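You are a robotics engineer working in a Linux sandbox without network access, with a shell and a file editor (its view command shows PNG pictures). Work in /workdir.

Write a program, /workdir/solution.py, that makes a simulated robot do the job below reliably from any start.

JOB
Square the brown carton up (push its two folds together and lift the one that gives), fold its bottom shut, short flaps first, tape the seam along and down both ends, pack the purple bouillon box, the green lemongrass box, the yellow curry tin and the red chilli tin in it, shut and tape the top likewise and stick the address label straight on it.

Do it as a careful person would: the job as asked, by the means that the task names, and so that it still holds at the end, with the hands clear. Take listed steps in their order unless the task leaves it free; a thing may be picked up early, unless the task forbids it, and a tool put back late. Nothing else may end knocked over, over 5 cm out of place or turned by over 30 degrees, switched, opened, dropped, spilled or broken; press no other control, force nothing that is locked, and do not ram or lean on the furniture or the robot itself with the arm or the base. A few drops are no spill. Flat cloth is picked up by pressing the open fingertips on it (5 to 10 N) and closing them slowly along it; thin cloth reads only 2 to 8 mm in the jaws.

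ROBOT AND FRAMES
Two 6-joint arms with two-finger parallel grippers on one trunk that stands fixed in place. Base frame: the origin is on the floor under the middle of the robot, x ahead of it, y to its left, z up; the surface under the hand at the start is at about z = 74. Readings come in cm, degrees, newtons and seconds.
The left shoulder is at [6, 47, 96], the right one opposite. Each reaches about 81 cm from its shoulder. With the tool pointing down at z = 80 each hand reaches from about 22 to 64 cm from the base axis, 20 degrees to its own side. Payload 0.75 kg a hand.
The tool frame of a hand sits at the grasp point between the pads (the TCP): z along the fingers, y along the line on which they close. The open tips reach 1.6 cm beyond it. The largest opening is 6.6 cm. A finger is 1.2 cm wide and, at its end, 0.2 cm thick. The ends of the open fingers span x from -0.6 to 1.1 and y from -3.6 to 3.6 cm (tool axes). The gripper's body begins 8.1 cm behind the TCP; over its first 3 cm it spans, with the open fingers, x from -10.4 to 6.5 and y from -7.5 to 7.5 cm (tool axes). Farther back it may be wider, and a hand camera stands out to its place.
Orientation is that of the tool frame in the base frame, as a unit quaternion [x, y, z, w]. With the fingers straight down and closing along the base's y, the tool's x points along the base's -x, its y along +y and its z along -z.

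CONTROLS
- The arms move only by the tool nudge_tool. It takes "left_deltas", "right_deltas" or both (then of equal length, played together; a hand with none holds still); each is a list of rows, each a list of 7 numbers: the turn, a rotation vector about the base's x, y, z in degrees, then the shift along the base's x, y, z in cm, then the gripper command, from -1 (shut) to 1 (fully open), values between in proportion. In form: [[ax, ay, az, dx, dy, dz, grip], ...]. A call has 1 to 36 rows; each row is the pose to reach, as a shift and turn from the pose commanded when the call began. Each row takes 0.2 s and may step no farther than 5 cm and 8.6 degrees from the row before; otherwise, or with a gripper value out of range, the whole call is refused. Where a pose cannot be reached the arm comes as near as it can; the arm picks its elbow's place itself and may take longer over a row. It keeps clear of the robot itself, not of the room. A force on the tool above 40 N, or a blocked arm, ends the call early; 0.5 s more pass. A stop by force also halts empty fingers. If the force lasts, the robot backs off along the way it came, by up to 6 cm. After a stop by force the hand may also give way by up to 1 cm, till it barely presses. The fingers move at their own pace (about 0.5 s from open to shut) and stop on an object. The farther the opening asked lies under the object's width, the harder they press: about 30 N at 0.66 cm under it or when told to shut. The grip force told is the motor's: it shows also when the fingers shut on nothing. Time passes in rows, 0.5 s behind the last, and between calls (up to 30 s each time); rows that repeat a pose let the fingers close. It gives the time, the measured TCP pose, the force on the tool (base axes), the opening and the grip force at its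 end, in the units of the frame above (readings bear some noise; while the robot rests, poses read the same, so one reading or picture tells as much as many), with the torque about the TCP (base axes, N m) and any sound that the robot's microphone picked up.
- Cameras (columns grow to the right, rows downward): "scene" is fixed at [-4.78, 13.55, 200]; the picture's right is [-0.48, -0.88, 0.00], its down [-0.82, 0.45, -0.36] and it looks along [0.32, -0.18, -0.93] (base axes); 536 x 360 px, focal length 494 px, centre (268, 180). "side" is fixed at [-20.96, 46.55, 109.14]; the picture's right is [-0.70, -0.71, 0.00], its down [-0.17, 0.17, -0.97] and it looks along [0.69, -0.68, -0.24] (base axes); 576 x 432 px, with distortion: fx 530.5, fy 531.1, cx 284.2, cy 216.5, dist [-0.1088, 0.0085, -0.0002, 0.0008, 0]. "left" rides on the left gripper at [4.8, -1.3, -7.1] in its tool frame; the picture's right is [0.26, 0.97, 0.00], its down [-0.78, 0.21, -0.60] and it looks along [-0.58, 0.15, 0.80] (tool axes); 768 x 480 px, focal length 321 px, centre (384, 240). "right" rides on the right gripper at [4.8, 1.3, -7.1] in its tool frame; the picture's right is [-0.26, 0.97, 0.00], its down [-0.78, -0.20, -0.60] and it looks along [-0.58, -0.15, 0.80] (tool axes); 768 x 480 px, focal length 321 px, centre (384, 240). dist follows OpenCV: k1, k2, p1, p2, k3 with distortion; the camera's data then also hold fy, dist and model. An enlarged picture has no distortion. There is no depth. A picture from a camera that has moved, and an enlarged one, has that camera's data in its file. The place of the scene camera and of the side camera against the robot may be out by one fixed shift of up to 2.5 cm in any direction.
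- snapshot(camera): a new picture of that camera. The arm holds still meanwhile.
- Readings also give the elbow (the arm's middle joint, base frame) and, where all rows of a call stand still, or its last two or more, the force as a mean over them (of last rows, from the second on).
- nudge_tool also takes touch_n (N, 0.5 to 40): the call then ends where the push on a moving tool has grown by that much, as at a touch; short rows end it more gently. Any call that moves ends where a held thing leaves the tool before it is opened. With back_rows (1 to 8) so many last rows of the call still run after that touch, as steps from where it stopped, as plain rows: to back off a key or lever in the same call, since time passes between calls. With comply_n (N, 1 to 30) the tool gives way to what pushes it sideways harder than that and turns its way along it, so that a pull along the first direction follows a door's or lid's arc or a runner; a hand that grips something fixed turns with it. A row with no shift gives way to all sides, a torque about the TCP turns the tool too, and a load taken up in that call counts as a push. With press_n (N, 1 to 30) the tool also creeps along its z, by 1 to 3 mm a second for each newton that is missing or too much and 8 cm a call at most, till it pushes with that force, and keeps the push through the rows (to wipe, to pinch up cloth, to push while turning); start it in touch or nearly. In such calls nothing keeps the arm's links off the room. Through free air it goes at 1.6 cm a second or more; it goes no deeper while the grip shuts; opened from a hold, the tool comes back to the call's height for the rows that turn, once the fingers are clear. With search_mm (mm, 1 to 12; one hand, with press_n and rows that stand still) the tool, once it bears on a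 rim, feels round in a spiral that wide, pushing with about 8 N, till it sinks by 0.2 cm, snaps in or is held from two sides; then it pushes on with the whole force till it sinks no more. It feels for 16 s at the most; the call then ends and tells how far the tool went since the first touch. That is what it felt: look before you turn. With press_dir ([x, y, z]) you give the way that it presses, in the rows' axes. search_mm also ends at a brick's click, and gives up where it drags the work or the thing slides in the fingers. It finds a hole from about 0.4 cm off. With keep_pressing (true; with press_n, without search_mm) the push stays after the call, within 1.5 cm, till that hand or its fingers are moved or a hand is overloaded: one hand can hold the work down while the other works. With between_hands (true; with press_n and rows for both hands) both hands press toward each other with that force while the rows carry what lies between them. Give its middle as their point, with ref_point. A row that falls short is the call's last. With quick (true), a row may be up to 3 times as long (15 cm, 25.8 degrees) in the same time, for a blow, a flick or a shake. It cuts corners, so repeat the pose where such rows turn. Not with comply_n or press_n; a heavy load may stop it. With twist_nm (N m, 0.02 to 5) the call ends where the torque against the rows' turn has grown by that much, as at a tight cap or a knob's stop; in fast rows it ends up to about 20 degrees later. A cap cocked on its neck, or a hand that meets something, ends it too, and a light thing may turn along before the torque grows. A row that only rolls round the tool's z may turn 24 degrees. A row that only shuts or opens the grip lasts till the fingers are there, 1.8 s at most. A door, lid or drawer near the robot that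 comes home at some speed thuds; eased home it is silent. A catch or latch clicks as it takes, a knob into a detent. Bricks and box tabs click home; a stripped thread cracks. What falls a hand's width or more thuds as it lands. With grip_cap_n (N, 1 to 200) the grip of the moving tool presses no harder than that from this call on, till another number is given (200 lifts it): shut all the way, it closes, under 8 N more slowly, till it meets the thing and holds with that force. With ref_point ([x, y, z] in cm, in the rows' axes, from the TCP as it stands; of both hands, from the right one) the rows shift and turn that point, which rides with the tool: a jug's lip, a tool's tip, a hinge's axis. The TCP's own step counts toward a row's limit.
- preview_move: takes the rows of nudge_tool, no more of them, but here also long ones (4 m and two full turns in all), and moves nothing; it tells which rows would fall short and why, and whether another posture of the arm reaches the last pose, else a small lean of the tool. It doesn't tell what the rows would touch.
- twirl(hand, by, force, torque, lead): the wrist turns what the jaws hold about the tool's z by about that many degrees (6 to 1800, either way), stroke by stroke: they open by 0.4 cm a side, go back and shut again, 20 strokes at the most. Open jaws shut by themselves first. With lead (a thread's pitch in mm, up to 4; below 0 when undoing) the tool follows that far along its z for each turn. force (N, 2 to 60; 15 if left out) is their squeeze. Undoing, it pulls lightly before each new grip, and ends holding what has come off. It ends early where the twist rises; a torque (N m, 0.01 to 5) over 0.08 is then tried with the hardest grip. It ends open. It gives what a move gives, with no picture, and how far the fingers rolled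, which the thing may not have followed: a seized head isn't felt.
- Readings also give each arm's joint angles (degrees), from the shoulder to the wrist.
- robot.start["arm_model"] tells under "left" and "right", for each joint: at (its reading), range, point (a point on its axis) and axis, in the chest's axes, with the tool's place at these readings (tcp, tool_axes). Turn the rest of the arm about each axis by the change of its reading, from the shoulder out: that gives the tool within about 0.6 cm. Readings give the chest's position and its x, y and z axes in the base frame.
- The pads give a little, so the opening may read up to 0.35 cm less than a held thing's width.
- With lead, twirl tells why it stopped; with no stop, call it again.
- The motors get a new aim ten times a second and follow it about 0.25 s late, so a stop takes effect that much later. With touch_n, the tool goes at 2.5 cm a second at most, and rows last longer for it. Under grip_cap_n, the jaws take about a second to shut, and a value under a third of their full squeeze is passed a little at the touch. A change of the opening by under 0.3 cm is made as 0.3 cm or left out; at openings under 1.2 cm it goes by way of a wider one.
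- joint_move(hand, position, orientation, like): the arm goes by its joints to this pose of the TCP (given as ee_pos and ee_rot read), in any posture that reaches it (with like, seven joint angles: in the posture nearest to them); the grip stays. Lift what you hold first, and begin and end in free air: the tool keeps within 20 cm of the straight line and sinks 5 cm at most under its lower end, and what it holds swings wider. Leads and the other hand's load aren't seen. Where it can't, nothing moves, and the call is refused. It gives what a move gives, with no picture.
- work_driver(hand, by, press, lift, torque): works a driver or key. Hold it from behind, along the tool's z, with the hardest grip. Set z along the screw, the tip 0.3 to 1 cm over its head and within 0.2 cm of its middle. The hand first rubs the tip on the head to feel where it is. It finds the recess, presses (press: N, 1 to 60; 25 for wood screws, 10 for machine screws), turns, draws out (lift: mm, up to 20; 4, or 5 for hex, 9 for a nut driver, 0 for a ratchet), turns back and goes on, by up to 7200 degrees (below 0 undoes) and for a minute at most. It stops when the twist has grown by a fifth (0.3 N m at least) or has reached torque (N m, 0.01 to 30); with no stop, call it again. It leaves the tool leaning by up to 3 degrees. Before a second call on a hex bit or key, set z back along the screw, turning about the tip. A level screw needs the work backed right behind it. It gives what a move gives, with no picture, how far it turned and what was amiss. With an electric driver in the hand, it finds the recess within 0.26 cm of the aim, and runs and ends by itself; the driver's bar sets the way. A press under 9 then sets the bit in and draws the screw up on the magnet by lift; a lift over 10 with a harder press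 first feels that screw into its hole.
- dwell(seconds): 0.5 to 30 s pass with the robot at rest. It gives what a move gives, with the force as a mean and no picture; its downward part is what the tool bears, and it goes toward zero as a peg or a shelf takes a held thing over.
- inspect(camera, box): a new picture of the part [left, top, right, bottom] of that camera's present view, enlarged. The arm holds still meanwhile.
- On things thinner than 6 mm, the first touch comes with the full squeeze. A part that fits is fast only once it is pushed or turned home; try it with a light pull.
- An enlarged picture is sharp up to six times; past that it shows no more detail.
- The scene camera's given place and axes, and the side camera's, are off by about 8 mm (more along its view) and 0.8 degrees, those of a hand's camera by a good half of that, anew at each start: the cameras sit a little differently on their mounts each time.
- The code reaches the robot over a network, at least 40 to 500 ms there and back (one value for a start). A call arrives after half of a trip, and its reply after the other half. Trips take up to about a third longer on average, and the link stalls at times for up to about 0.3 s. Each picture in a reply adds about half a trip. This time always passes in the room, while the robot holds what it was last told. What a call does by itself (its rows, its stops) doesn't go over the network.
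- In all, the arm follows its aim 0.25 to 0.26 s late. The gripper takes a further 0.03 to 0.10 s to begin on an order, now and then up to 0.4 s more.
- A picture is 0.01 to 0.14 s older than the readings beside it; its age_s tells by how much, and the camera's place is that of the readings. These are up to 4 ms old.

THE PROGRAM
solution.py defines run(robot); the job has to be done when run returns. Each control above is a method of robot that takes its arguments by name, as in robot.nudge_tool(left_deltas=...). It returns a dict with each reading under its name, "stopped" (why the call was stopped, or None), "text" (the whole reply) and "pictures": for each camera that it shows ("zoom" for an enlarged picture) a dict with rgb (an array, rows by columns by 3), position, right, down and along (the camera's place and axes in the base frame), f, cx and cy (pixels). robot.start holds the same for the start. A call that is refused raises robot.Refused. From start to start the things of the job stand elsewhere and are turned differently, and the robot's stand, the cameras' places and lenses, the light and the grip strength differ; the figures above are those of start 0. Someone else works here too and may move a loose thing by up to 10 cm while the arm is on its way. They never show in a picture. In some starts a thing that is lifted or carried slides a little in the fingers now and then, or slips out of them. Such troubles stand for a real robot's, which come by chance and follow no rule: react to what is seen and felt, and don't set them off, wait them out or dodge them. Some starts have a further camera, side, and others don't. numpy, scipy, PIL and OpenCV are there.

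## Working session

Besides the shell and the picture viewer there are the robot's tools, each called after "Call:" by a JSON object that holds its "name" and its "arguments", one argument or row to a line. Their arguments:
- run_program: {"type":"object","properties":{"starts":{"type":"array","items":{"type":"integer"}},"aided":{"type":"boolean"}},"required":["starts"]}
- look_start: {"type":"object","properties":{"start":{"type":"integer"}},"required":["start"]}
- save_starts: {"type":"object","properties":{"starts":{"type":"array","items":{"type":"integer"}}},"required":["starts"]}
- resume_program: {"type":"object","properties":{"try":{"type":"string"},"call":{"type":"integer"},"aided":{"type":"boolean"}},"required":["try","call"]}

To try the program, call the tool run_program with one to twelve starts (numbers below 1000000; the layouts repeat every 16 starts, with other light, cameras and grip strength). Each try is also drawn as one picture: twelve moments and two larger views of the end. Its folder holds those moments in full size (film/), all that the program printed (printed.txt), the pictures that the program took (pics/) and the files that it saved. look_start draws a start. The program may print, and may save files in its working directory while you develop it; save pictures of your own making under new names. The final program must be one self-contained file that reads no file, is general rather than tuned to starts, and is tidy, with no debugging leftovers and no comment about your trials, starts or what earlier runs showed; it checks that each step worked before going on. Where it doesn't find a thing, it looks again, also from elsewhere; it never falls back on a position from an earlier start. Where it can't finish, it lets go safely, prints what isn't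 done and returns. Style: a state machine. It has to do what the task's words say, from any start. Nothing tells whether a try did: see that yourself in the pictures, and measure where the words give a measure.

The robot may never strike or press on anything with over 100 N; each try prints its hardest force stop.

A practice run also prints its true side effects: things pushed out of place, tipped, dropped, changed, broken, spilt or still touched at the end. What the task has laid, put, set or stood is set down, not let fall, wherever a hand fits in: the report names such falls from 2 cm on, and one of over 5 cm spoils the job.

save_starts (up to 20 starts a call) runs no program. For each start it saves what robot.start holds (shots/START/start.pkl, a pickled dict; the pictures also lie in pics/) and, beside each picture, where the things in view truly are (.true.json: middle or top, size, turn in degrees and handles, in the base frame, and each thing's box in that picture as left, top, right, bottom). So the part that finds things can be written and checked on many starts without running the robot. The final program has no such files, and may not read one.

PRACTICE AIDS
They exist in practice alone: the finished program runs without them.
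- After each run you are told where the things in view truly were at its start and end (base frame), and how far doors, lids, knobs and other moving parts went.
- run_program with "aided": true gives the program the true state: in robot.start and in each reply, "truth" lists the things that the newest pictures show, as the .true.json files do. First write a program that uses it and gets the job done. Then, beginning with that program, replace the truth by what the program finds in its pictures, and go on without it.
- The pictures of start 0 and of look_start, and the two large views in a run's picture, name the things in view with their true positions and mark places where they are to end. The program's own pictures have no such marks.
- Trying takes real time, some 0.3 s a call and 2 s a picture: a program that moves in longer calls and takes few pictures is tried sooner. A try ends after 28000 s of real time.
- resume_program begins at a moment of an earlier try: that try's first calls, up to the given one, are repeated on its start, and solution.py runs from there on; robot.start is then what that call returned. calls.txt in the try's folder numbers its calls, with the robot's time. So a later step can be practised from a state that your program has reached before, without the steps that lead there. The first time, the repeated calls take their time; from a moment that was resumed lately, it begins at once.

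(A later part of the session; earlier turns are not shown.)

Call:
{"name": "run_program", "arguments": {
  "starts": [136,137,138,139,140,141,144,145,146,147,152,168],
  "aided": true
}}

```text
start 136: the program ran to its end; ended at 1003 s after 732 calls; force stops 2, the hardest at 40 N; side effects: none; picture: runs/146_start136/film.png
truly, at the start (base frame, cm): brown carton middle [43.1, -2.4, 74.2], turned -76.0 degrees; purple bouillon box middle [36.5, 14.4, 75.6], turned 177.0 degrees; brown carton inside top [38.8, -3.4, 81.8], turned -76.0 degrees; green lemongrass box middle [39.8, 23.9, 75.7], turned 159.0 degrees; yellow curry tin middle [52.4, 16.5, 75.9], turned -108.0 degrees; red chilli tin middle [52.5, 27.2, 75.8], turned 156.0 degrees; address label middle [62.8, 21.6, 81.5], turned -105.0 degrees; brown carton left bottom flap middle [34.1, -1.0, 74.8], turned to 0.0 degrees (shut 90.0, open 0.0); brown carton front bottom flap middle [34.5, -4.5, 74.2], turned to 0.0 degrees (shut 90.0, open 0.0); brown carton left wall middle [42.3, 1.0, 74.8], turned to 2.0 degrees (shut 90.0, open 0.0); brown carton back bottom flap middle [38.0, -19.0, 75.1], turned to 0.0 degrees (shut 90.0, open 0.0); brown carton back wall middle [46.6, -17.0, 75.1], turned to 178.0 degrees (shut 90.0, open 0.0); brown carton left top flap middle [50.6, 3.0, 74.8], turned to 0.0 degrees (shut 90.0, open 0.0); brown carton front top flap middle [51.8, -0.3, 74.2], turned to 0.0 degrees (shut 90.0, open 0.0); blue toothpick holder middle [36.2, 43.5, 76.9], turned -90.0 degrees; brown carton back top flap middle [55.3, -14.9, 75.1], turned to 0.0 degrees (shut 90.0, open 0.0)
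truly, at the end (base frame, cm): brown carton middle [48.0, -9.3, 79.2], turned -46.0 degrees; purple bouillon box middle [45.3, -11.9, 76.3], turned -41.0 degrees; brown carton inside top [42.5, -14.6, 74.8], turned -46.0 degrees; green lemongrass box middle [40.3, -17.4, 76.4], turned 134.0 degrees; yellow curry tin middle [45.4, -12.4, 79.8], turned 152.0 degrees; red chilli tin middle [40.1, -17.9, 79.9], turned -127.0 degrees; address label middle [45.4, -13.1, 84.5], turned -136.0 degrees; brass flame cover middle [38.1, -78.8, 74.9], turned -90.0 degrees; wooden leg middle [46.1, -58.8, 78.0], turned -90.0 degrees; wooden leg middle [46.1, -53.2, 78.0], turned -90.0 degrees; thumb nut middle [39.1, -51.3, 74.6], turned -90.0 degrees; blue toothpick holder middle [36.2, 43.5, 76.9], turned -90.0 degrees; black support ring middle [60.1, -69.5, 74.5], turned -90.0 degrees; guest tray middle [60.1, 59.7, 75.2], turned -90.0 degrees; steel drip dish middle [59.6, -53.5, 75.0], turned -90.0 degrees
truly, parts that move: brown carton left bottom flap turns from 90 (shut) to 0 (open) degrees: 0 at the start, 0 to 153.8 on the way, 89.7 at the end; brown carton front bottom flap turns from 90 (shut) to 0 (open) degrees: 0 at the start, -1.5 to 90.3 on the way, 90 at the end; brown carton left wall turns from 90 (shut) to 0 (open) degrees: 2 at the start, 2 to 135 on the way, 87.5 at the end; brown carton back bottom flap turns from 90 (shut) to 0 (open) degrees: 0 at the start, -30.4 to 90.4 on the way, 90 at the end; brown carton back wall turns from 90 (shut) to 0 (open) degrees: 178 at the start, 45 to 178 on the way, 92.5 at the end; brown carton left top flap turns from 90 (shut) to 0 (open) degrees: 0 at the start, 0 to 152.7 on the way, 91.8 at the end; brown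 carton front top flap turns from 90 (shut) to 0 (open) degrees: 0 at the start, -51.6 to 90.4 on the way, 90.4 at the end; brown carton back top flap turns from 90 (shut) to 0 (open) degrees: 0 at the start, -53.2 to 90.4 on the way, 90.3 at the end
pack: stopped (right hand): the force on the tool passed its limit at 40 N (the readings are from after the stop); the commanded pose is now the measured one
while letting go: stopped (right hand): the force on the tool passed its limit at 40 N (the readings are from after the stop); the commanded pose is now the measured one
The carton is packed, taped and labelled.

start 137: the program ran to its end; ended at 1112 s after 725 calls; force stops 0; side effects: none; picture: runs/146_start137/film.png
truly, at the start (base frame, cm): purple bouillon box middle [27.0, -9.3, 75.6], turned -124.0 degrees; brown carton inside top [43.9, -11.6, 81.8], turned -102.0 degrees; green lemongrass box middle [29.3, 8.9, 75.7], turned 153.0 degrees; yellow curry tin middle [44.8, 7.2, 75.9], turned -115.0 degrees; red chilli tin middle [36.9, 17.5, 75.8], turned 82.0 degrees; address label middle [56.7, 9.0, 81.5], turned -103.0 degrees; brown carton back wall middle [45.2, -27.1, 75.1], turned to 178.0 degrees (shut 90.0, open 0.0); brown carton back bottom flap middle [36.5, -25.3, 75.1], turned to 0.0 degrees (shut 90.0, open 0.0); brown carton right wall middle [44.5, -30.6, 74.4], turned to 2.0 degrees (shut 90.0, open 0.0); brown carton right bottom flap middle [36.2, -28.8, 74.4], turned to -0.0 degrees (shut 90.0, open 0.0); brown carton back top flap middle [53.9, -29.0, 75.1], turned to 0.0 degrees (shut 90.0, open 0.0); brown carton front bottom flap middle [39.6, -10.6, 74.2], turned to 0.0 degrees (shut 90.0, open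 0.0); brown carton left wall middle [49.0, -9.0, 74.8], turned to 2.0 degrees (shut 90.0, open 0.0); brown carton left bottom flap middle [40.7, -7.3, 74.8], turned to 0.0 degrees (shut 90.0, open 0.0); brown carton front top flap middle [57.0, -14.3, 74.2], turned to 0.0 degrees (shut 90.0, open 0.0); brown carton left top flap middle [57.3, -10.8, 74.8], turned to 0.0 degrees (shut 90.0, open 0.0)
truly, at the end (base frame, cm): brown carton middle [48.3, -7.9, 79.2], turned -46.0 degrees; purple bouillon box middle [45.1, -10.3, 76.3], turned 135.0 degrees; brown carton inside top [42.8, -13.2, 74.8], turned -46.0 degrees; green lemongrass box middle [40.2, -15.9, 76.4], turned 134.0 degrees; yellow curry tin middle [46.1, -9.7, 79.8], turned 37.0 degrees; red chilli tin middle [40.6, -15.3, 79.9], turned -28.0 degrees; address label middle [45.9, -11.3, 84.5], turned -136.0 degrees; wooden leg middle [36.1, -68.2, 78.0], turned -90.0 degrees; wooden leg middle [36.1, -73.8, 78.0], turned -90.0 degrees; wooden leg middle [36.1, -79.4, 78.0], turned -90.0 degrees; thumb nut middle [29.1, -66.3, 74.6], turned -90.0 degrees; thumb nut middle [29.1, -71.9, 74.6], turned -90.0 degrees; wooden leg middle [36.1, -85.0, 78.0], turned -90.0 degrees; green dip pot middle [26.2, 52.2, 75.8], turned -90.0 degrees; steel drip dish middle [49.6, -68.5, 75.0], turned -90.0 degrees; broth cup lid middle [33.4, 48.0, 75.4], turned -90.0 degrees
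truly, parts that move: brown carton back wall turns from 90 (shut) to 0 (open) degrees: 178 at the start, 45 to 178 on the way, 92.5 at the end; brown carton back bottom flap turns from 90 (shut) to 0 (open) degrees: 0 at the start, -28.3 to 90.5 on the way, 90 at the end; brown carton right wall turns from 90 (shut) to 0 (open) degrees: 2 at the start, 2 to 135 on the way, 87.5 at the end; brown carton right bottom flap turns from 90 (shut) to 0 (open) degrees: -0 at the start, -0.1 to 157 on the way, 89.7 at the end; brown carton back top flap turns from 90 (shut) to 0 (open) degrees: 0 at the start, -52.8 to 90.4 on the way, 90.3 at the end; brown carton front bottom flap turns from 90 (shut) to 0 (open) degrees: 0 at the start, -1.5 to 90.4 on the way, 90 at the end; brown carton left wall turns from 90 (shut) to 0 (open) degrees: 2 at the start, 2 to 135 on the way, 87.5 at the end; brown carton left bottom flap turns from 90 (shut) to 0 (open) degrees: 0 at the start, 0 to 155.3 on the way, 89.7 at the end
The carton is packed, taped and labelled.

start 138: the program ran to its end; ended at 1109 s after 692 calls; force stops 0; side effects: none; picture: runs/146_start138/film.png
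truly, at the start (base frame, cm): purple bouillon box middle [28.0, 6.3, 75.6], turned -37.0 degrees; brown carton inside top [28.8, -19.2, 81.8], turned -61.0 degrees; green lemongrass box middle [30.4, 16.5, 75.7], turned 3.0 degrees; yellow curry tin middle [50.6, 1.6, 75.9], turned 10.0 degrees; red chilli tin middle [39.7, 4.4, 75.8], turned 39.0 degrees; address label middle [57.0, 13.5, 81.5], turned -88.0 degrees; brown carton right wall middle [41.6, -33.3, 74.4], turned to 2.0 degrees (shut 90.0, open 0.0); brown carton back wall middle [39.9, -30.2, 75.1], turned to 178.0 degrees (shut 90.0, open 0.0); red tape gun middle [39.1, -51.2, 76.9], turned 9.0 degrees; brown carton right top flap middle [49.0, -29.2, 74.4], turned to -0.0 degrees (shut 90.0, open 0.0); brown carton back top flap middle [47.7, -25.9, 75.1], turned to 0.0 degrees (shut 90.0, open 0.0); brown carton left top flap middle [38.5, -9.9, 74.8], turned to 0.0 degrees (shut 90.0, open 0.0); brown carton right bottom flap middle [34.1, -37.3, 74.4], turned to -0.0 degrees (shut 90.0, open 0.0); brown carton back bottom flap middle [32.1, -34.4, 75.1], turned to 0.0 degrees (shut 90.0, open 0.0); leaflet middle [69.8, -27.6, 87.3], turned -89.0 degrees; blue toothpick holder middle [26.2, 28.5, 76.9], turned -90.0 degrees
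truly, at the end (base frame, cm): brown carton middle [47.7, -8.5, 79.2], turned -49.0 degrees; purple bouillon box middle [45.1, -10.8, 76.3], turned -39.0 degrees; brown carton inside top [41.9, -13.6, 74.8], turned -49.0 degrees; green lemongrass box middle [39.7, -16.0, 76.4], turned 131.0 degrees; yellow curry tin middle [45.8, -11.3, 79.8], turned 76.0 degrees; red chilli tin middle [39.7, -16.4, 79.9], turned -8.0 degrees; address label middle [44.7, -12.1, 84.5], turned -138.0 degrees; wooden leg middle [36.1, -68.2, 78.0], turned -90.0 degrees; wooden leg middle [36.1, -73.8, 78.0], turned -90.0 degrees; wooden leg middle [36.1, -79.4, 78.0], turned -90.0 degrees; thumb nut middle [29.1, -66.3, 74.6], turned -90.0 degrees; thumb nut middle [29.1, -71.9, 74.6], turned -90.0 degrees; wooden leg middle [36.1, -85.0, 78.0], turned -90.0 degrees; thumb nut middle [29.1, -77.5, 74.6], turned -90.0 degrees; green dip pot middle [26.2, 52.2, 75.8], turned -90.0 degrees; red tape gun middle [38.2, -51.5, 76.9], turned 9.0 degrees
truly, parts that move: brown carton right wall turns from 90 (shut) to 0 (open) degrees: 2 at the start, 2 to 89.2 on the way, 87.5 at the end; brown carton back wall turns from 90 (shut) to 0 (open) degrees: 178 at the start, 45 to 178 on the way, 92.5 at the end; brown carton right top flap turns from 90 (shut) to 0 (open) degrees: -0 at the start, -0.8 to 155.8 on the way, 93 at the end; brown carton back top flap turns from 90 (shut) to 0 (open) degrees: 0 at the start, -52.5 to 90.4 on the way, 90.3 at the end; brown carton left top flap turns from 90 (shut) to 0 (open) degrees: 0 at the start, 0 to 154.9 on the way, 92.1 at the end; brown carton right bottom flap turns from 90 (shut) to 0 (open) degrees: -0 at the start, -0.6 to 156.4 on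 the way, 89.7 at the end; brown carton back bottom flap turns from 90 (shut) to 0 (open) degrees: 0 at the start, -31.3 to 90.4 on the way, 90 at the end; brown carton left wall turns from 90 (shut) to 0 (open) degrees: 2 at the start, 2 to 135 on the way, 87.5 at the end
The carton is packed, taped and labelled.

start 139: the program ran to its end; ended at 1050 s after 729 calls; force stops 0; side effects: none; picture: runs/146_start139/film.png
truly, at the start (base frame, cm): purple bouillon box middle [36.1, 9.2, 75.6], turned -2.0 degrees; brown carton inside top [32.6, -11.6, 81.8], turned -75.0 degrees; green lemongrass box middle [32.8, 19.5, 75.7], turned -74.0 degrees; yellow curry tin middle [52.4, 10.1, 75.9], turned -25.0 degrees; red chilli tin middle [51.6, 21.8, 75.8], turned 17.0 degrees; address label middle [63.4, 15.3, 81.5], turned -101.0 degrees; brown carton left bottom flap middle [27.8, -9.2, 74.8], turned to 0.0 degrees (shut 90.0, open 0.0); brown carton front bottom flap middle [28.3, -12.7, 74.2], turned to 0.0 degrees (shut 90.0, open 0.0); brown carton left wall middle [36.0, -7.1, 74.8], turned to 2.0 degrees (shut 90.0, open 0.0); black pepper shaker middle [38.4, 36.5, 76.8], turned -90.0 degrees; blue toothpick holder middle [31.2, 33.5, 76.9], turned -90.0 degrees; brown carton back bottom flap middle [32.1, -27.2, 75.1], turned to 0.0 degrees (shut 90.0, open 0.0); brown carton back wall middle [40.7, -25.0, 75.1], turned to 178.0 degrees (shut 90.0, open 0.0); brown carton left top flap middle [44.2, -4.9, 74.8], turned to 0.0 degrees (shut 90.0, open 0.0); brown carton front top flap middle [45.5, -8.2, 74.2], turned to 0.0 degrees (shut 90.0, open 0.0); white salt shaker middle [38.4, 44.0, 76.8], turned -90.0 degrees
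truly, at the end (base frame, cm): brown carton middle [46.7, -8.1, 79.2], turned -46.0 degrees; purple bouillon box middle [44.0, -11.2, 76.3], turned 139.0 degrees; brown carton inside top [41.3, -13.4, 74.8], turned -46.0 degrees; green lemongrass box middle [39.0, -16.1, 76.4], turned -45.0 degrees; yellow curry tin middle [43.8, -11.2, 79.8], turned 91.0 degrees; red chilli tin middle [38.6, -16.3, 79.9], turned 95.0 degrees; address label middle [44.0, -11.7, 84.5], turned -136.0 degrees; wooden leg middle [41.1, -68.8, 78.0], turned -90.0 degrees; wooden leg middle [41.1, -74.4, 78.0], turned -90.0 degrees; wooden leg middle [41.1, -63.2, 78.0], turned -90.0 degrees; wooden leg middle [41.1, -80.0, 78.0], turned -90.0 degrees; thumb nut middle [34.1, -66.9, 74.6], turned -90.0 degrees; thumb nut middle [34.1, -72.5, 74.6], turned -90.0 degrees; thumb nut middle [34.1, -61.3, 74.6], turned -90.0 degrees; green dip pot middle [31.2, 57.2, 75.8], turned -90.0 degrees; broth cup lid middle [38.4, 53.0, 75.4], turned -90.0 degrees
truly, parts that move: brown carton left bottom flap turns from 90 (shut) to 0 (open) degrees: 0 at the start, 0 to 154.4 on the way, 89.7 at the end; brown carton front bottom flap turns from 90 (shut) to 0 (open) degrees: 0 at the start, 0 to 90.3 on the way, 90 at the end; brown carton left wall turns from 90 (shut) to 0 (open) degrees: 2 at the start, 2 to 135 on the way, 87.5 at the end; brown carton back bottom flap turns from 90 (shut) to 0 (open) degrees: 0 at the start, -26.8 to 90.4 on the way, 90 at the end; brown carton back wall turns from 90 (shut) to 0 (open) degrees: 178 at the start, 45 to 178 on the way, 92.5 at the end; brown carton left top flap turns from 90 (shut) to 0 (open) degrees: 0 at the start, 0 to 149.4 on the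 way, 90.2 at the end; brown carton front top flap turns from 90 (shut) to 0 (open) degrees: 0 at the start, -52.9 to 90.4 on the way, 90.4 at the end; brown carton right bottom flap turns from 90 (shut) to 0 (open) degrees: -0 at the start, -0.1 to 166.5 on the way, 89.7 at the end
pack: the yellow curry tin is not where it was
The carton is packed, taped and labelled.

start 140: the program ran to its end; ended at 1147 s after 845 calls; force stops 0; side effects: none; picture: runs/146_start140/film.png
truly, at the start (base frame, cm): brown carton middle [44.7, -16.9, 74.2], turned -100.0 degrees; purple bouillon box middle [27.9, 3.5, 75.6], turned -11.0 degrees; brown carton inside top [40.3, -16.2, 81.8], turned -100.0 degrees; green lemongrass box middle [28.2, 14.9, 75.7], turned -58.0 degrees; yellow curry tin middle [42.8, 2.9, 75.9], turned -108.0 degrees; red chilli tin middle [41.8, 12.6, 75.8], turned 168.0 degrees; address label middle [52.9, 11.5, 81.5], turned -93.0 degrees; blue toothpick holder middle [26.2, 28.5, 76.9], turned -90.0 degrees; black pepper shaker middle [33.4, 31.5, 76.8], turned -90.0 degrees; label feeder middle [55.5, 11.3, 77.7], turned -93.0 degrees; brown carton left bottom flap middle [36.9, -12.1, 74.8], turned to 0.0 degrees (shut 90.0, open 0.0); brown carton front bottom flap middle [35.9, -15.5, 74.2], turned to 0.0 degrees (shut 90.0, open 0.0); small sherry glass middle [26.2, 35.5, 76.8], turned -90.0 degrees; brown carton left wall middle [45.2, -13.5, 74.8], turned to 2.0 degrees (shut 90.0, open 0.0); brown carton back bottom flap middle [33.4, -30.3, 75.1], turned to 0.0 degrees (shut 90.0, open 0.0); white salt shaker middle [33.4, 39.0, 76.8], turned -90.0 degrees
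truly, at the end (base frame, cm): brown carton middle [46.0, -6.7, 79.2], turned -43.0 degrees; purple bouillon box middle [42.9, -9.6, 76.3], turned 137.0 degrees; brown carton inside top [40.7, -12.4, 74.8], turned -43.0 degrees; green lemongrass box middle [37.9, -14.9, 76.4], turned -43.0 degrees; yellow curry tin middle [43.7, -8.6, 79.8], turned 3.0 degrees; red chilli tin middle [38.7, -15.3, 79.9], turned 84.0 degrees; address label middle [43.5, -10.5, 84.5], turned -133.0 degrees; wooden leg middle [36.1, -68.2, 78.0], turned -90.0 degrees; wooden leg middle [36.1, -73.8, 78.0], turned -90.0 degrees; wooden leg middle [36.1, -79.4, 78.0], turned -90.0 degrees; wooden leg middle [36.1, -85.0, 78.0], turned -90.0 degrees; green dip pot middle [26.2, 52.2, 75.8], turned -90.0 degrees; steel drip dish middle [49.6, -68.5, 75.0], turned -90.0 degrees; broth cup lid middle [33.4, 48.0, 75.4], turned -90.0 degrees; thumb nut middle [35.6, -90.7, 74.6], turned -90.0 degrees; black support ring middle [50.1, -84.5, 74.5], turned -90.0 degrees
truly, parts that move: brown carton left bottom flap turns from 90 (shut) to 0 (open) degrees: 0 at the start, 0 to 159.9 on the way, 89.7 at the end; brown carton front bottom flap turns from 90 (shut) to 0 (open) degrees: 0 at the start, -1.5 to 90.5 on the way, 90 at the end; brown carton left wall turns from 90 (shut) to 0 (open) degrees: 2 at the start, 2 to 135 on the way, 87.5 at the end; brown carton back bottom flap turns from 90 (shut) to 0 (open) degrees: 0 at the start, -29.9 to 90.4 on the way, 90 at the end; brown carton back wall turns from 90 (shut) to 0 (open) degrees: 178 at the start, 45 to 178 on the way, 92.5 at the end; brown carton left top flap turns from 90 (shut) to 0 (open) degrees: 0 at the start, 0 to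 138.9 on the way, 90 at the end; brown carton front top flap turns from 90 (shut) to 0 (open) degrees: 0 at the start, -52.8 to 90.4 on the way, 90.3 at the end; brown carton right wall turns from 90 (shut) to 0 (open) degrees: 2 at the start, 2 to 88.2 on the way, 87.5 at the end
make_room: the yellow curry tin is not where it was
fetch_gun: stopped in row 5 (right hand): the held thing left the tool; the commanded pose is now the measured one
pack: stopped in row 4 (right hand): the held thing left the tool; the commanded pose is now the measured one
fetch_gun: stopped in row 5 (right hand): the held thing left the tool; the commanded pose is now the measured one
The carton is packed, taped and labelled.

start 141: the program ran to its end; ended at 1160 s after 832 calls; force stops 0; side effects: kit gun on the floor; picture: runs/146_start141/film.png
truly, at the start (base frame, cm): brown carton middle [42.7, -23.6, 74.2], turned -82.0 degrees; purple bouillon box middle [33.8, -0.9, 75.6], turned 157.0 degrees; brown carton inside top [38.3, -24.2, 81.8], turned -82.0 degrees; green lemongrass box middle [32.9, 10.7, 75.7], turned -48.0 degrees; yellow curry tin middle [44.5, -6.1, 75.9], turned -116.0 degrees; red chilli tin middle [52.9, 10.4, 75.8], turned -53.0 degrees; address label middle [61.4, 6.8, 81.5], turned -93.0 degrees; brown carton back wall middle [44.9, -38.4, 75.1], turned to 178.0 degrees (shut 90.0, open 0.0); brown carton left wall middle [42.2, -20.1, 74.8], turned to 2.0 degrees (shut 90.0, open 0.0); brown carton front bottom flap middle [33.9, -24.9, 74.2], turned to 0.0 degrees (shut 90.0, open 0.0); brown carton left bottom flap middle [33.8, -21.4, 74.8], turned to 0.0 degrees (shut 90.0, open 0.0); brown carton back bottom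 flap middle [36.1, -39.7, 75.1], turned to 0.0 degrees (shut 90.0, open 0.0); brown carton right wall middle [45.4, -41.9, 74.4], turned to 2.0 degrees (shut 90.0, open 0.0); brown carton front top flap middle [51.5, -22.3, 74.2], turned to 0.0 degrees (shut 90.0, open 0.0); brown carton left top flap middle [50.6, -18.9, 74.8], turned to 0.0 degrees (shut 90.0, open 0.0); brown carton back top flap middle [53.7, -37.1, 75.1], turned to 0.0 degrees (shut 90.0, open 0.0)
truly, at the end (base frame, cm): brown carton middle [46.8, -8.6, 79.2], turned -42.0 degrees; purple bouillon box middle [44.0, -11.0, 76.3], turned -31.0 degrees; brown carton inside top [41.7, -14.3, 74.8], turned -42.0 degrees; green lemongrass box middle [39.4, -16.7, 76.4], turned 138.0 degrees; yellow curry tin middle [45.0, -10.7, 79.8], turned 25.0 degrees; red chilli tin middle [39.7, -17.4, 79.9], turned -136.0 degrees; address label middle [44.3, -12.6, 84.6], turned -132.0 degrees; wooden leg middle [41.1, -73.2, 78.0], turned -90.0 degrees; wooden leg middle [41.1, -78.8, 78.0], turned -90.0 degrees; thumb nut middle [34.1, -71.3, 74.6], turned -90.0 degrees; thumb nut middle [34.1, -76.9, 74.6], turned -90.0 degrees; wooden leg middle [41.1, -84.4, 78.0], turned -90.0 degrees; thumb nut middle [34.1, -82.5, 74.6], turned -90.0 degrees; wooden leg middle [41.1, -90.0, 78.0], turned -90.0 degrees; green dip pot middle [31.2, 47.2, 75.8], turned -90.0 degrees; snuffer lid middle [32.1, -90.4, 75.1], turned -90.0 degrees
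truly, parts that move: brown carton back wall turns from 90 (shut) to 0 (open) degrees: 178 at the start, 45 to 178 on the way, 92.5 at the end; brown carton left wall turns from 90 (shut) to 0 (open) degrees: 2 at the start, 2 to 135 on the way, 87.5 at the end; brown carton front bottom flap turns from 90 (shut) to 0 (open) degrees: 0 at the start, -0.9 to 90.4 on the way, 90 at the end; brown carton left bottom flap turns from 90 (shut) to 0 (open) degrees: 0 at the start, 0 to 151.6 on the way, 89.7 at the end; brown carton back bottom flap turns from 90 (shut) to 0 (open) degrees: 0 at the start, -28.7 to 90.5 on the way, 90 at the end; brown carton right wall turns from 90 (shut) to 0 (open) degrees: 2 at the start, 2 to 88.6 on the way, 87.5 at the end; brown carton front top flap turns from 90 (shut) to 0 (open) degrees: 0 at the start, -54.2 to 90.4 on the way, 90.4 at the end; brown carton left top flap turns from 90 (shut) to 0 (open) degrees: 0 at the start, 0 to 156.9 on the way, 94 at the end
make_room: stopped in row 4 (left hand): the held thing left the tool; the commanded pose is now the measured one
while letting go: lost the purple bouillon box
while letting go: lost the purple bouillon box
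make_room: the purple bouillon box is not where it was
return_gun: stopped in row 9 (right hand): the held thing left the tool; the commanded pose is now the measured one
Not done: put the gun back.

start 144: the program ran to its end; ended at 1082 s after 734 calls; force stops 0; side effects: none; picture: runs/146_start144/film.png
truly, at the start (base frame, cm): brown carton middle [40.5, -16.9, 74.2], turned -94.0 degrees; purple bouillon box middle [26.2, 4.3, 75.6], turned 63.0 degrees; brown carton inside top [36.1, -16.6, 81.8], turned -94.0 degrees; green lemongrass box middle [30.8, 15.3, 75.7], turned -166.0 degrees; yellow curry tin middle [44.7, 1.9, 75.9], turned -104.0 degrees; red chilli tin middle [35.7, 1.9, 75.8], turned -130.0 degrees; address label middle [54.2, 8.5, 81.5], turned -88.0 degrees; brown carton left bottom flap middle [32.4, -12.8, 74.8], turned to 0.0 degrees (shut 90.0, open 0.0); brown carton front bottom flap middle [31.7, -16.2, 74.2], turned to 0.0 degrees (shut 90.0, open 0.0); brown carton left wall middle [40.8, -13.4, 74.8], turned to 2.0 degrees (shut 90.0, open 0.0); label feeder middle [56.8, 8.5, 77.7], turned -88.0 degrees; blue toothpick holder middle [26.2, 28.5, 76.9], turned -90.0 degrees; brown carton back bottom flap middle [30.5, -31.2, 75.1], turned to 0.0 degrees (shut 90.0, open 0.0); black pepper shaker middle [33.4, 31.5, 76.8], turned -90.0 degrees; brown carton back wall middle [39.4, -31.9, 75.1], turned to 178.0 degrees (shut 90.0, open 0.0); brown carton left top flap middle [49.3, -14.1, 74.8], turned to 0.0 degrees (shut 90.0, open 0.0)
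truly, at the end (base frame, cm): brown carton middle [47.5, -7.8, 79.2], turned -44.0 degrees; purple bouillon box middle [45.0, -10.2, 76.3], turned -37.0 degrees; brown carton inside top [42.2, -13.4, 74.8], turned -44.0 degrees; green lemongrass box middle [39.8, -15.8, 76.4], turned -43.0 degrees; yellow curry tin middle [45.1, -9.9, 79.8], turned -29.0 degrees; red chilli tin middle [40.1, -16.2, 79.9], turned -176.0 degrees; address label middle [44.9, -11.8, 84.5], turned -134.0 degrees; wooden leg middle [36.1, -68.2, 78.0], turned -90.0 degrees; wooden leg middle [36.1, -73.8, 78.0], turned -90.0 degrees; wooden leg middle [36.1, -79.4, 78.0], turned -90.0 degrees; thumb nut middle [29.1, -66.3, 74.6], turned -90.0 degrees; thumb nut middle [29.1, -71.9, 74.6], turned -90.0 degrees; wooden leg middle [36.1, -85.0, 78.0], turned -90.0 degrees; green dip pot middle [26.2, 52.2, 75.8], turned -90.0 degrees; steel drip dish middle [49.6, -68.5, 75.0], turned -90.0 degrees; broth cup lid middle [33.4, 48.0, 75.4], turned -90.0 degrees
truly, parts that move: brown carton left bottom flap turns from 90 (shut) to 0 (open) degrees: 0 at the start, 0 to 152.8 on the way, 89.7 at the end; brown carton front bottom flap turns from 90 (shut) to 0 (open) degrees: 0 at the start, -1.5 to 90.4 on the way, 90 at the end; brown carton left wall turns from 90 (shut) to 0 (open) degrees: 2 at the start, 2 to 135 on the way, 87.5 at the end; brown carton back bottom flap turns from 90 (shut) to 0 (open) degrees: 0 at the start, -26.7 to 90.5 on the way, 90 at the end; brown carton back wall turns from 90 (shut) to 0 (open) degrees: 178 at the start, 45 to 178 on the way, 92.5 at the end; brown carton left top flap turns from 90 (shut) to 0 (open) degrees: 0 at the start, 0 to 153.9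 on the way, 91.6 at the end; brown carton front top flap turns from 90 (shut) to 0 (open) degrees: 0 at the start, -51.5 to 90.4 on the way, 90.4 at the end; brown carton right bottom flap turns from 90 (shut) to 0 (open) degrees: -0 at the start, -0 to 158.6 on the way, 89.7 at the end
The carton is packed, taped and labelled.

start 145: the program ran to its end; ended at 999 s after 753 calls; force stops 0; side effects: none; picture: runs/146_start145/film.png
truly, at the start (base frame, cm): brown carton middle [32.5, -17.5, 74.2], turned -98.0 degrees; purple bouillon box middle [30.4, 2.6, 75.6], turned 13.0 degrees; brown carton inside top [28.1, -16.9, 81.8], turned -98.0 degrees; green lemongrass box middle [33.7, 12.2, 75.7], turned -3.0 degrees; yellow curry tin middle [43.0, 2.7, 75.9], turned -91.0 degrees; red chilli tin middle [45.0, 14.2, 75.8], turned 139.0 degrees; address label middle [57.8, 9.5, 81.5], turned -85.0 degrees; brown carton back top flap middle [39.3, -33.5, 75.1], turned to 0.0 degrees (shut 90.0, open 0.0); brown carton front top flap middle [41.3, -18.7, 74.2], turned to 0.0 degrees (shut 90.0, open 0.0); brown carton left top flap middle [41.4, -15.1, 74.8], turned to 0.0 degrees (shut 90.0, open 0.0); brown carton back wall middle [30.5, -32.3, 75.1], turned to 178.0 degrees (shut 90.0, open 0.0); leaflet middle [72.1, -23.3, 87.3], turned -95.0 degrees; brown carton left wall middle [33.0, -14.0, 74.8], turned to 2.0 degrees (shut 90.0, open 0.0); red tape gun middle [47.5, -54.4, 76.9], turned -6.0 degrees; brown carton back bottom flap middle [21.7, -31.1, 75.1], turned to 0.0 degrees (shut 90.0, open 0.0); brown carton front bottom flap middle [23.7, -16.2, 74.2], turned to 0.0 degrees (shut 90.0, open 0.0)
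truly, at the end (base frame, cm): brown carton middle [48.2, -7.2, 79.2], turned -47.0 degrees; purple bouillon box middle [45.4, -9.4, 76.3], turned -39.0 degrees; brown carton inside top [42.6, -12.4, 74.8], turned -47.0 degrees; green lemongrass box middle [40.1, -14.9, 76.4], turned 134.0 degrees; yellow curry tin middle [45.7, -9.9, 79.8], turned -96.0 degrees; red chilli tin middle [39.9, -15.0, 79.9], turned -145.0 degrees; address label middle [45.2, -10.7, 84.5], turned -138.0 degrees; wooden leg middle [36.1, -68.2, 78.0], turned -90.0 degrees; wooden leg middle [36.1, -73.8, 78.0], turned -90.0 degrees; wooden leg middle [36.1, -79.4, 78.0], turned -90.0 degrees; thumb nut middle [29.1, -66.3, 74.6], turned -90.0 degrees; thumb nut middle [29.1, -71.9, 74.6], turned -90.0 degrees; wooden leg middle [36.1, -85.0, 78.0], turned -90.0 degrees; thumb nut middle [29.1, -77.5, 74.6], turned -90.0 degrees; green dip pot middle [26.2, 52.2, 75.8], turned -90.0 degrees; steel drip dish middle [49.6, -68.5, 75.0], turned -90.0 degrees
truly, parts that move: brown carton back top flap turns from 90 (shut) to 0 (open) degrees: 0 at the start, -54 to 90.4 on the way, 90.3 at the end; brown carton front top flap turns from 90 (shut) to 0 (open) degrees: 0 at the start, -52.8 to 90.4 on the way, 90.4 at the end; brown carton left top flap turns from 90 (shut) to 0 (open) degrees: 0 at the start, 0 to 150.2 on the way, 91 at the end; brown carton back wall turns from 90 (shut) to 0 (open) degrees: 178 at the start, 45 to 178 on the way, 92.5 at the end; brown carton left wall turns from 90 (shut) to 0 (open) degrees: 2 at the start, 2 to 135 on the way, 87.5 at the end; brown carton back bottom flap turns from 90 (shut) to 0 (open) degrees: 0 at the start, -29.4 to 90.5 on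 the way, 90 at the end; brown carton front bottom flap turns from 90 (shut) to 0 (open) degrees: 0 at the start, -1.5 to 90.4 on the way, 90 at the end; brown carton left bottom flap turns from 90 (shut) to 0 (open) degrees: 0 at the start, 0 to 153 on the way, 89.7 at the end
The carton is packed, taped and labelled.

start 146: the program ran to its end; ended at 1136 s after 762 calls; force stops 0; side effects: none; picture: runs/146_start146/film.png
truly, at the start (base frame, cm): brown carton middle [41.9, -12.9, 74.2], turned -96.0 degrees; purple bouillon box middle [27.1, 11.5, 75.6], turned -2.0 degrees; brown carton inside top [37.4, -12.4, 81.8], turned -96.0 degrees; green lemongrass box middle [29.8, 23.0, 75.7], turned 155.0 degrees; yellow curry tin middle [44.5, 10.6, 75.9], turned -79.0 degrees; red chilli tin middle [46.4, 19.6, 75.8], turned -160.0 degrees; address label middle [55.1, 8.5, 81.5], turned -84.0 degrees; black pepper shaker middle [33.4, 36.5, 76.8], turned -90.0 degrees; blue toothpick holder middle [26.2, 33.5, 76.9], turned -90.0 degrees; brown carton left bottom flap middle [33.8, -8.4, 74.8], turned to 0.0 degrees (shut 90.0, open 0.0); brown carton front bottom flap middle [33.0, -11.9, 74.2], turned to 0.0 degrees (shut 90.0, open 0.0); label feeder middle [57.6, 8.7, 77.7], turned -84.0 degrees; brown carton left wall middle [42.3, -9.4, 74.8], turned to 2.0 degrees (shut 90.0, open 0.0); small sherry glass middle [26.2, 40.5, 76.8], turned -90.0 degrees; brown carton back bottom flap middle [31.4, -26.8, 75.1], turned to 0.0 degrees (shut 90.0, open 0.0); white salt shaker middle [33.4, 44.0, 76.8], turned -90.0 degrees
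truly, at the end (base frame, cm): brown carton middle [46.8, -7.7, 79.2], turned -43.0 degrees; purple bouillon box middle [44.4, -10.3, 76.3], turned -35.0 degrees; brown carton inside top [41.6, -13.3, 74.8], turned -43.0 degrees; green lemongrass box middle [39.4, -15.7, 76.4], turned -44.0 degrees; yellow curry tin middle [44.7, -9.4, 79.8], turned -1.0 degrees; red chilli tin middle [39.4, -15.8, 79.9], turned -76.0 degrees; address label middle [44.3, -11.6, 84.5], turned -133.0 degrees; wooden leg middle [36.1, -68.8, 78.0], turned -90.0 degrees; wooden leg middle [36.1, -74.4, 78.0], turned -90.0 degrees; wooden leg middle [36.1, -63.2, 78.0], turned -90.0 degrees; wooden leg middle [36.1, -80.0, 78.0], turned -90.0 degrees; thumb nut middle [29.1, -66.9, 74.6], turned -90.0 degrees; thumb nut middle [29.1, -72.5, 74.6], turned -90.0 degrees; thumb nut middle [29.1, -61.3, 74.6], turned -90.0 degrees; green dip pot middle [26.2, 57.2, 75.8], turned -90.0 degrees; snuffer lid middle [27.1, -80.4, 75.1], turned -90.0 degrees
truly, parts that move: brown carton left bottom flap turns from 90 (shut) to 0 (open) degrees: 0 at the start, 0 to 153.3 on the way, 89.7 at the end; brown carton front bottom flap turns from 90 (shut) to 0 (open) degrees: 0 at the start, -0.4 to 90.4 on the way, 90 at the end; brown carton left wall turns from 90 (shut) to 0 (open) degrees: 2 at the start, 2 to 135 on the way, 87.5 at the end; brown carton back bottom flap turns from 90 (shut) to 0 (open) degrees: 0 at the start, -29.2 to 90.5 on the way, 90 at the end; brown carton back wall turns from 90 (shut) to 0 (open) degrees: 178 at the start, 45 to 178 on the way, 92.5 at the end; brown carton right bottom flap turns from 90 (shut) to 0 (open) degrees: -0 at the start, -0.1 to 157.1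 on the way, 89.7 at the end; brown carton left top flap turns from 90 (shut) to 0 (open) degrees: 0 at the start, 0 to 153.6 on the way, 92 at the end; brown carton front top flap turns from 90 (shut) to 0 (open) degrees: 0 at the start, -53 to 90.4 on the way, 90.4 at the end
pack: the purple bouillon box is not where it was
The carton is packed, taped and labelled.

start 147: the program ran to its end; ended at 1190 s after 787 calls; force stops 0; side effects: none; picture: runs/146_start147/film.png
truly, at the start (base frame, cm): brown carton middle [37.2, -6.5, 74.2], turned -88.0 degrees; purple bouillon box middle [46.4, 21.8, 75.6], turned 165.0 degrees; brown carton inside top [32.8, -6.7, 81.8], turned -88.0 degrees; green lemongrass box middle [31.7, 21.8, 75.7], turned -159.0 degrees; yellow curry tin middle [35.4, 10.9, 75.9], turned 41.0 degrees; red chilli tin middle [56.0, -1.8, 75.8], turned 156.0 degrees; address label middle [58.0, 18.8, 81.5], turned -80.0 degrees; brown carton left wall middle [37.1, -3.0, 74.8], turned to 2.0 degrees (shut 90.0, open 0.0); brown carton front bottom flap middle [28.3, -6.8, 74.2], turned to 0.0 degrees (shut 90.0, open 0.0); brown carton left bottom flap middle [28.6, -3.3, 74.8], turned to 0.0 degrees (shut 90.0, open 0.0); brown carton back wall middle [37.7, -21.5, 75.1], turned to 178.0 degrees (shut 90.0, open 0.0); brown carton back bottom flap middle [28.8, -21.8, 75.1], turned to 0.0 degrees (shut 90.0, open 0.0); brown carton left top flap middle [45.6, -2.8, 74.8], turned to 0.0 degrees (shut 90.0, open 0.0); brown carton front top flap middle [46.1, -6.3, 74.2], turned to 0.0 degrees (shut 90.0, open 0.0); brown carton back top flap middle [46.6, -21.2, 75.1], turned to 0.0 degrees (shut 90.0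, open 0.0); blue toothpick holder middle [26.2, 38.5, 76.9], turned -90.0 degrees
truly, at the end (base frame, cm): brown carton middle [47.2, -8.2, 79.2], turned -47.0 degrees; purple bouillon box middle [44.3, -10.9, 76.3], turned -44.0 degrees; brown carton inside top [41.6, -13.5, 74.8], turned -47.0 degrees; green lemongrass box middle [38.9, -15.7, 76.4], turned -47.0 degrees; yellow curry tin middle [44.6, -11.1, 79.8], turned -64.0 degrees; red chilli tin middle [39.3, -16.2, 79.9], turned -67.0 degrees; address label middle [43.7, -11.3, 84.5], turned -137.0 degrees; wooden leg middle [36.1, -69.4, 78.0], turned -90.0 degrees; wooden leg middle [36.1, -63.8, 78.0], turned -90.0 degrees; wooden leg middle [36.1, -75.0, 78.0], turned -90.0 degrees; wooden leg middle [36.1, -58.2, 78.0], turned -90.0 degrees; green dip pot middle [26.2, 62.2, 75.8], turned -90.0 degrees; thumb nut middle [29.1, -67.5, 74.6], turned -90.0 degrees; thumb nut middle [29.1, -61.9, 74.6], turned -90.0 degrees; snuffer lid middle [27.1, -75.4, 75.1], turned -90.0 degrees; broth cup lid middle [33.4, 58.0, 75.4], turned -90.0 degrees
truly, parts that move: brown carton left wall turns from 90 (shut) to 0 (open) degrees: 2 at the start, 2 to 135 on the way, 87.5 at the end; brown carton front bottom flap turns from 90 (shut) to 0 (open) degrees: 0 at the start, 0 to 90.4 on the way, 90 at the end; brown carton left bottom flap turns from 90 (shut) to 0 (open) degrees: 0 at the start, 0 to 153.3 on the way, 89.7 at the end; brown carton back wall turns from 90 (shut) to 0 (open) degrees: 178 at the start, 45 to 178 on the way, 92.5 at the end; brown carton back bottom flap turns from 90 (shut) to 0 (open) degrees: 0 at the start, -29.9 to 90.4 on the way, 90 at the end; brown carton left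 top flap turns from 90 (shut) to 0 (open) degrees: 0 at the start, 0 to 139 on the way, 90 at the end; brown carton front top flap turns from 90 (shut) to 0 (open) degrees: 0 at the start, -51.8 to 90.4 on the way, 90.3 at the end; brown carton back top flap turns from 90 (shut) to 0 (open) degrees: 0 at the start, -52.5 to 90.3 on the way, 90.2 at the end
make_room: the red chilli tin is not where it was
pack: stopped in row 4 (right hand): the held thing left the tool; the commanded pose is now the measured one
The carton is packed, taped and labelled.

start 152: the program ran to its end; ended at 1122 s after 728 calls; force stops 2, the hardest at 50 N; side effects: none; picture: runs/146_start152/film.png
truly, at the start (base frame, cm): brown carton middle [43.1, -2.4, 74.2], turned -76.0 degrees; purple bouillon box middle [36.5, 14.4, 75.6], turned 177.0 degrees; brown carton inside top [38.8, -3.4, 81.8], turned -76.0 degrees; green lemongrass box middle [39.8, 23.9, 75.7], turned 159.0 degrees; yellow curry tin middle [52.4, 16.5, 75.9], turned -108.0 degrees; red chilli tin middle [52.5, 27.1, 75.8], turned 156.0 degrees; address label middle [62.8, 21.5, 81.5], turned -105.0 degrees; brown carton front bottom flap middle [34.5, -4.5, 74.2], turned to 0.0 degrees (shut 90.0, open 0.0); brown carton left bottom flap middle [34.1, -1.0, 74.8], turned to 0.0 degrees (shut 90.0, open 0.0); brown carton back bottom flap middle [38.0, -19.0, 75.1], turned to 0.0 degrees (shut 90.0, open 0.0); brown carton left wall middle [42.3, 1.0, 74.8], turned to 2.0 degrees (shut 90.0, open 0.0); brown carton back wall middle [46.6, -17.0, 75.1], turned to 178.0 degrees (shut 90.0, open 0.0); brown carton right bottom flap middle [39.2, -22.4, 74.4], turned to -0.0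 degrees (shut 90.0, open 0.0); brown carton right wall middle [47.5, -20.4, 74.4], turned to 2.0 degrees (shut 90.0, open 0.0); brown carton left top flap middle [50.6, 3.0, 74.8], turned to 0.0 degrees (shut 90.0, open 0.0); brown carton front top flap middle [51.8, -0.3, 74.2], turned to 0.0 degrees (shut 90.0, open 0.0)
truly, at the end (base frame, cm): brown carton middle [47.8, -7.9, 79.2], turned -43.0 degrees; purple bouillon box middle [45.1, -11.0, 76.3], turned 136.0 degrees; brown carton inside top [42.5, -13.6, 74.8], turned -43.0 degrees; green lemongrass box middle [40.3, -16.4, 76.4], turned 135.0 degrees; yellow curry tin middle [45.8, -9.9, 79.8], turned 157.0 degrees; red chilli tin middle [40.4, -15.9, 79.9], turned -104.0 degrees; address label middle [44.9, -11.6, 84.5], turned -132.0 degrees; green dip pot middle [36.2, 67.2, 75.8], turned -90.0 degrees; wooden leg middle [46.1, -70.0, 78.0], turned -90.0 degrees; wooden leg middle [46.1, -64.4, 78.0], turned -90.0 degrees; yellow dip pot middle [36.2, 58.5, 75.8], turned -90.0 degrees; wooden leg middle [46.1, -58.8, 78.0], turned -90.0 degrees; broth cup lid middle [43.4, 63.0, 75.4], turned -90.0 degrees; thumb nut middle [39.1, -56.9, 74.6], turned -90.0 degrees; white salt shaker middle [43.4, 54.0, 76.8], turned -90.0 degrees; wooden leg middle [46.1, -53.2, 78.0], turned -90.0 degrees
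truly, parts that move: brown carton front bottom flap turns from 90 (shut) to 0 (open) degrees: 0 at the start, -1.5 to 90.4 on the way, 90 at the end; brown carton left bottom flap turns from 90 (shut) to 0 (open) degrees: 0 at the start, 0 to 155.4 on the way, 89.7 at the end; brown carton back bottom flap turns from 90 (shut) to 0 (open) degrees: 0 at the start, -28.4 to 90.5 on the way, 90 at the end; brown carton left wall turns from 90 (shut) to 0 (open) degrees: 2 at the start, 2 to 135 on the way, 87.5 at the end; brown carton back wall turns from 90 (shut) to 0 (open) degrees: 178 at the start, 45 to 178 on the way, 92.5 at the end; brown carton right bottom flap turns from 90 (shut) to 0 (open) degrees: -0 at the start, -0.1 to 156.6 on the way, 89.7 at the end; brown carton right wall turns from 90 (shut) to 0 (open) degrees: 2 at the start, 2 to 89.3 on the way, 87.5 at the end; brown carton left top flap turns from 90 (shut) to 0 (open) degrees: 0 at the start, 0 to 155.5 on the way, 93.6 at the end
pack: stopped (right hand): the force on the tool passed its limit at 40 N (the readings are from after the stop); the commanded pose is now the measured one
while letting go: stopped (right hand): the force on the tool passed its limit at 50 N (the readings are from after the stop); the commanded pose is now the measured one
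The carton is packed, taped and labelled.

start 168: the program ran to its end; ended at 941 s after 681 calls; force stops 0; side effects: none; picture: runs/146_start168/film.png
truly, at the start (base frame, cm): brown carton middle [43.1, -2.4, 74.2], turned -76.0 degrees; purple bouillon box middle [36.5, 14.4, 75.6], turned 177.0 degrees; brown carton inside top [38.8, -3.4, 81.8], turned -76.0 degrees; green lemongrass box middle [39.8, 23.9, 75.7], turned 159.0 degrees; yellow curry tin middle [52.4, 16.5, 75.9], turned -108.0 degrees; red chilli tin middle [52.5, 27.2, 75.8], turned 156.0 degrees; address label middle [62.8, 21.6, 81.5], turned -105.0 degrees; brown carton left bottom flap middle [34.1, -1.0, 74.8], turned to 0.0 degrees (shut 90.0, open 0.0); brown carton front bottom flap middle [34.5, -4.5, 74.2], turned to 0.0 degrees (shut 90.0, open 0.0); brown carton left wall middle [42.3, 1.0, 74.8], turned to 2.0 degrees (shut 90.0, open 0.0); blue toothpick holder middle [36.2, 43.5, 76.9], turned -90.0 degrees; brown carton left top flap middle [50.6, 3.0, 74.8], turned to 0.0 degrees (shut 90.0, open 0.0); label feeder middle [65.3, 20.9, 77.7], turned -105.0 degrees; black pepper shaker middle [43.4, 46.5, 76.8], turned -90.0 degrees; brown carton back bottom flap middle [38.0, -19.0, 75.1], turned to 0.0 degrees (shut 90.0, open 0.0); brown carton front top flap middle [51.8, -0.3, 74.2], turned to 0.0 degrees (shut 90.0, open 0.0)
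truly, at the end (base frame, cm): brown carton middle [47.1, -8.3, 79.2], turned -48.0 degrees; purple bouillon box middle [44.5, -11.1, 76.3], turned 133.0 degrees; brown carton inside top [41.4, -13.4, 74.8], turned -48.0 degrees; green lemongrass box middle [38.8, -15.6, 76.4], turned 133.0 degrees; yellow curry tin middle [45.0, -11.0, 79.8], turned 145.0 degrees; red chilli tin middle [38.2, -16.1, 79.9], turned -129.0 degrees; address label middle [44.4, -11.6, 84.5], turned -138.0 degrees; green dip pot middle [36.2, 67.2, 75.8], turned -90.0 degrees; yellow dip pot middle [36.2, 58.5, 75.8], turned -90.0 degrees; broth cup lid middle [43.4, 63.0, 75.4], turned -90.0 degrees; white salt shaker middle [43.4, 54.0, 76.8], turned -90.0 degrees; small sherry glass middle [36.2, 50.5, 76.8], turned -90.0 degrees; black pepper shaker middle [43.4, 46.5, 76.8], turned -90.0 degrees; blue toothpick holder middle [36.2, 43.5, 76.9], turned -90.0 degrees; black support ring middle [60.1, -69.5, 74.5], turned -90.0 degrees; guest tray middle [60.1, 59.7, 75.2], turned -90.0 degrees
truly, parts that move: brown carton left bottom flap turns from 90 (shut) to 0 (open) degrees: 0 at the start, 0 to 158.4 on the way, 89.7 at the end; brown carton front bottom flap turns from 90 (shut) to 0 (open) degrees: 0 at the start, -1.1 to 90.4 on the way, 90 at the end; brown carton left wall turns from 90 (shut) to 0 (open) degrees: 2 at the start, 2 to 135 on the way, 87.5 at the end; brown carton left top flap turns from 90 (shut) to 0 (open) degrees: 0 at the start, 0 to 155.3 on the way, 91.9 at the end; brown carton back bottom flap turns from 90 (shut) to 0 (open) degrees: 0 at the start, -26.7 to 90.4 on the way, 90 at the end; brown carton front top flap turns from 90 (shut) to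 0 (open) degrees: 0 at the start, -52.7 to 90.4 on the way, 90.4 at the end; brown carton back wall turns from 90 (shut) to 0 (open) degrees: 178 at the start, 45 to 178 on the way, 92.5 at the end; brown carton right bottom flap turns from 90 (shut) to 0 (open) degrees: -0 at the start, -0.1 to 155.5 on the way, 89.7 at the end
The carton is packed, taped and labelled.
```

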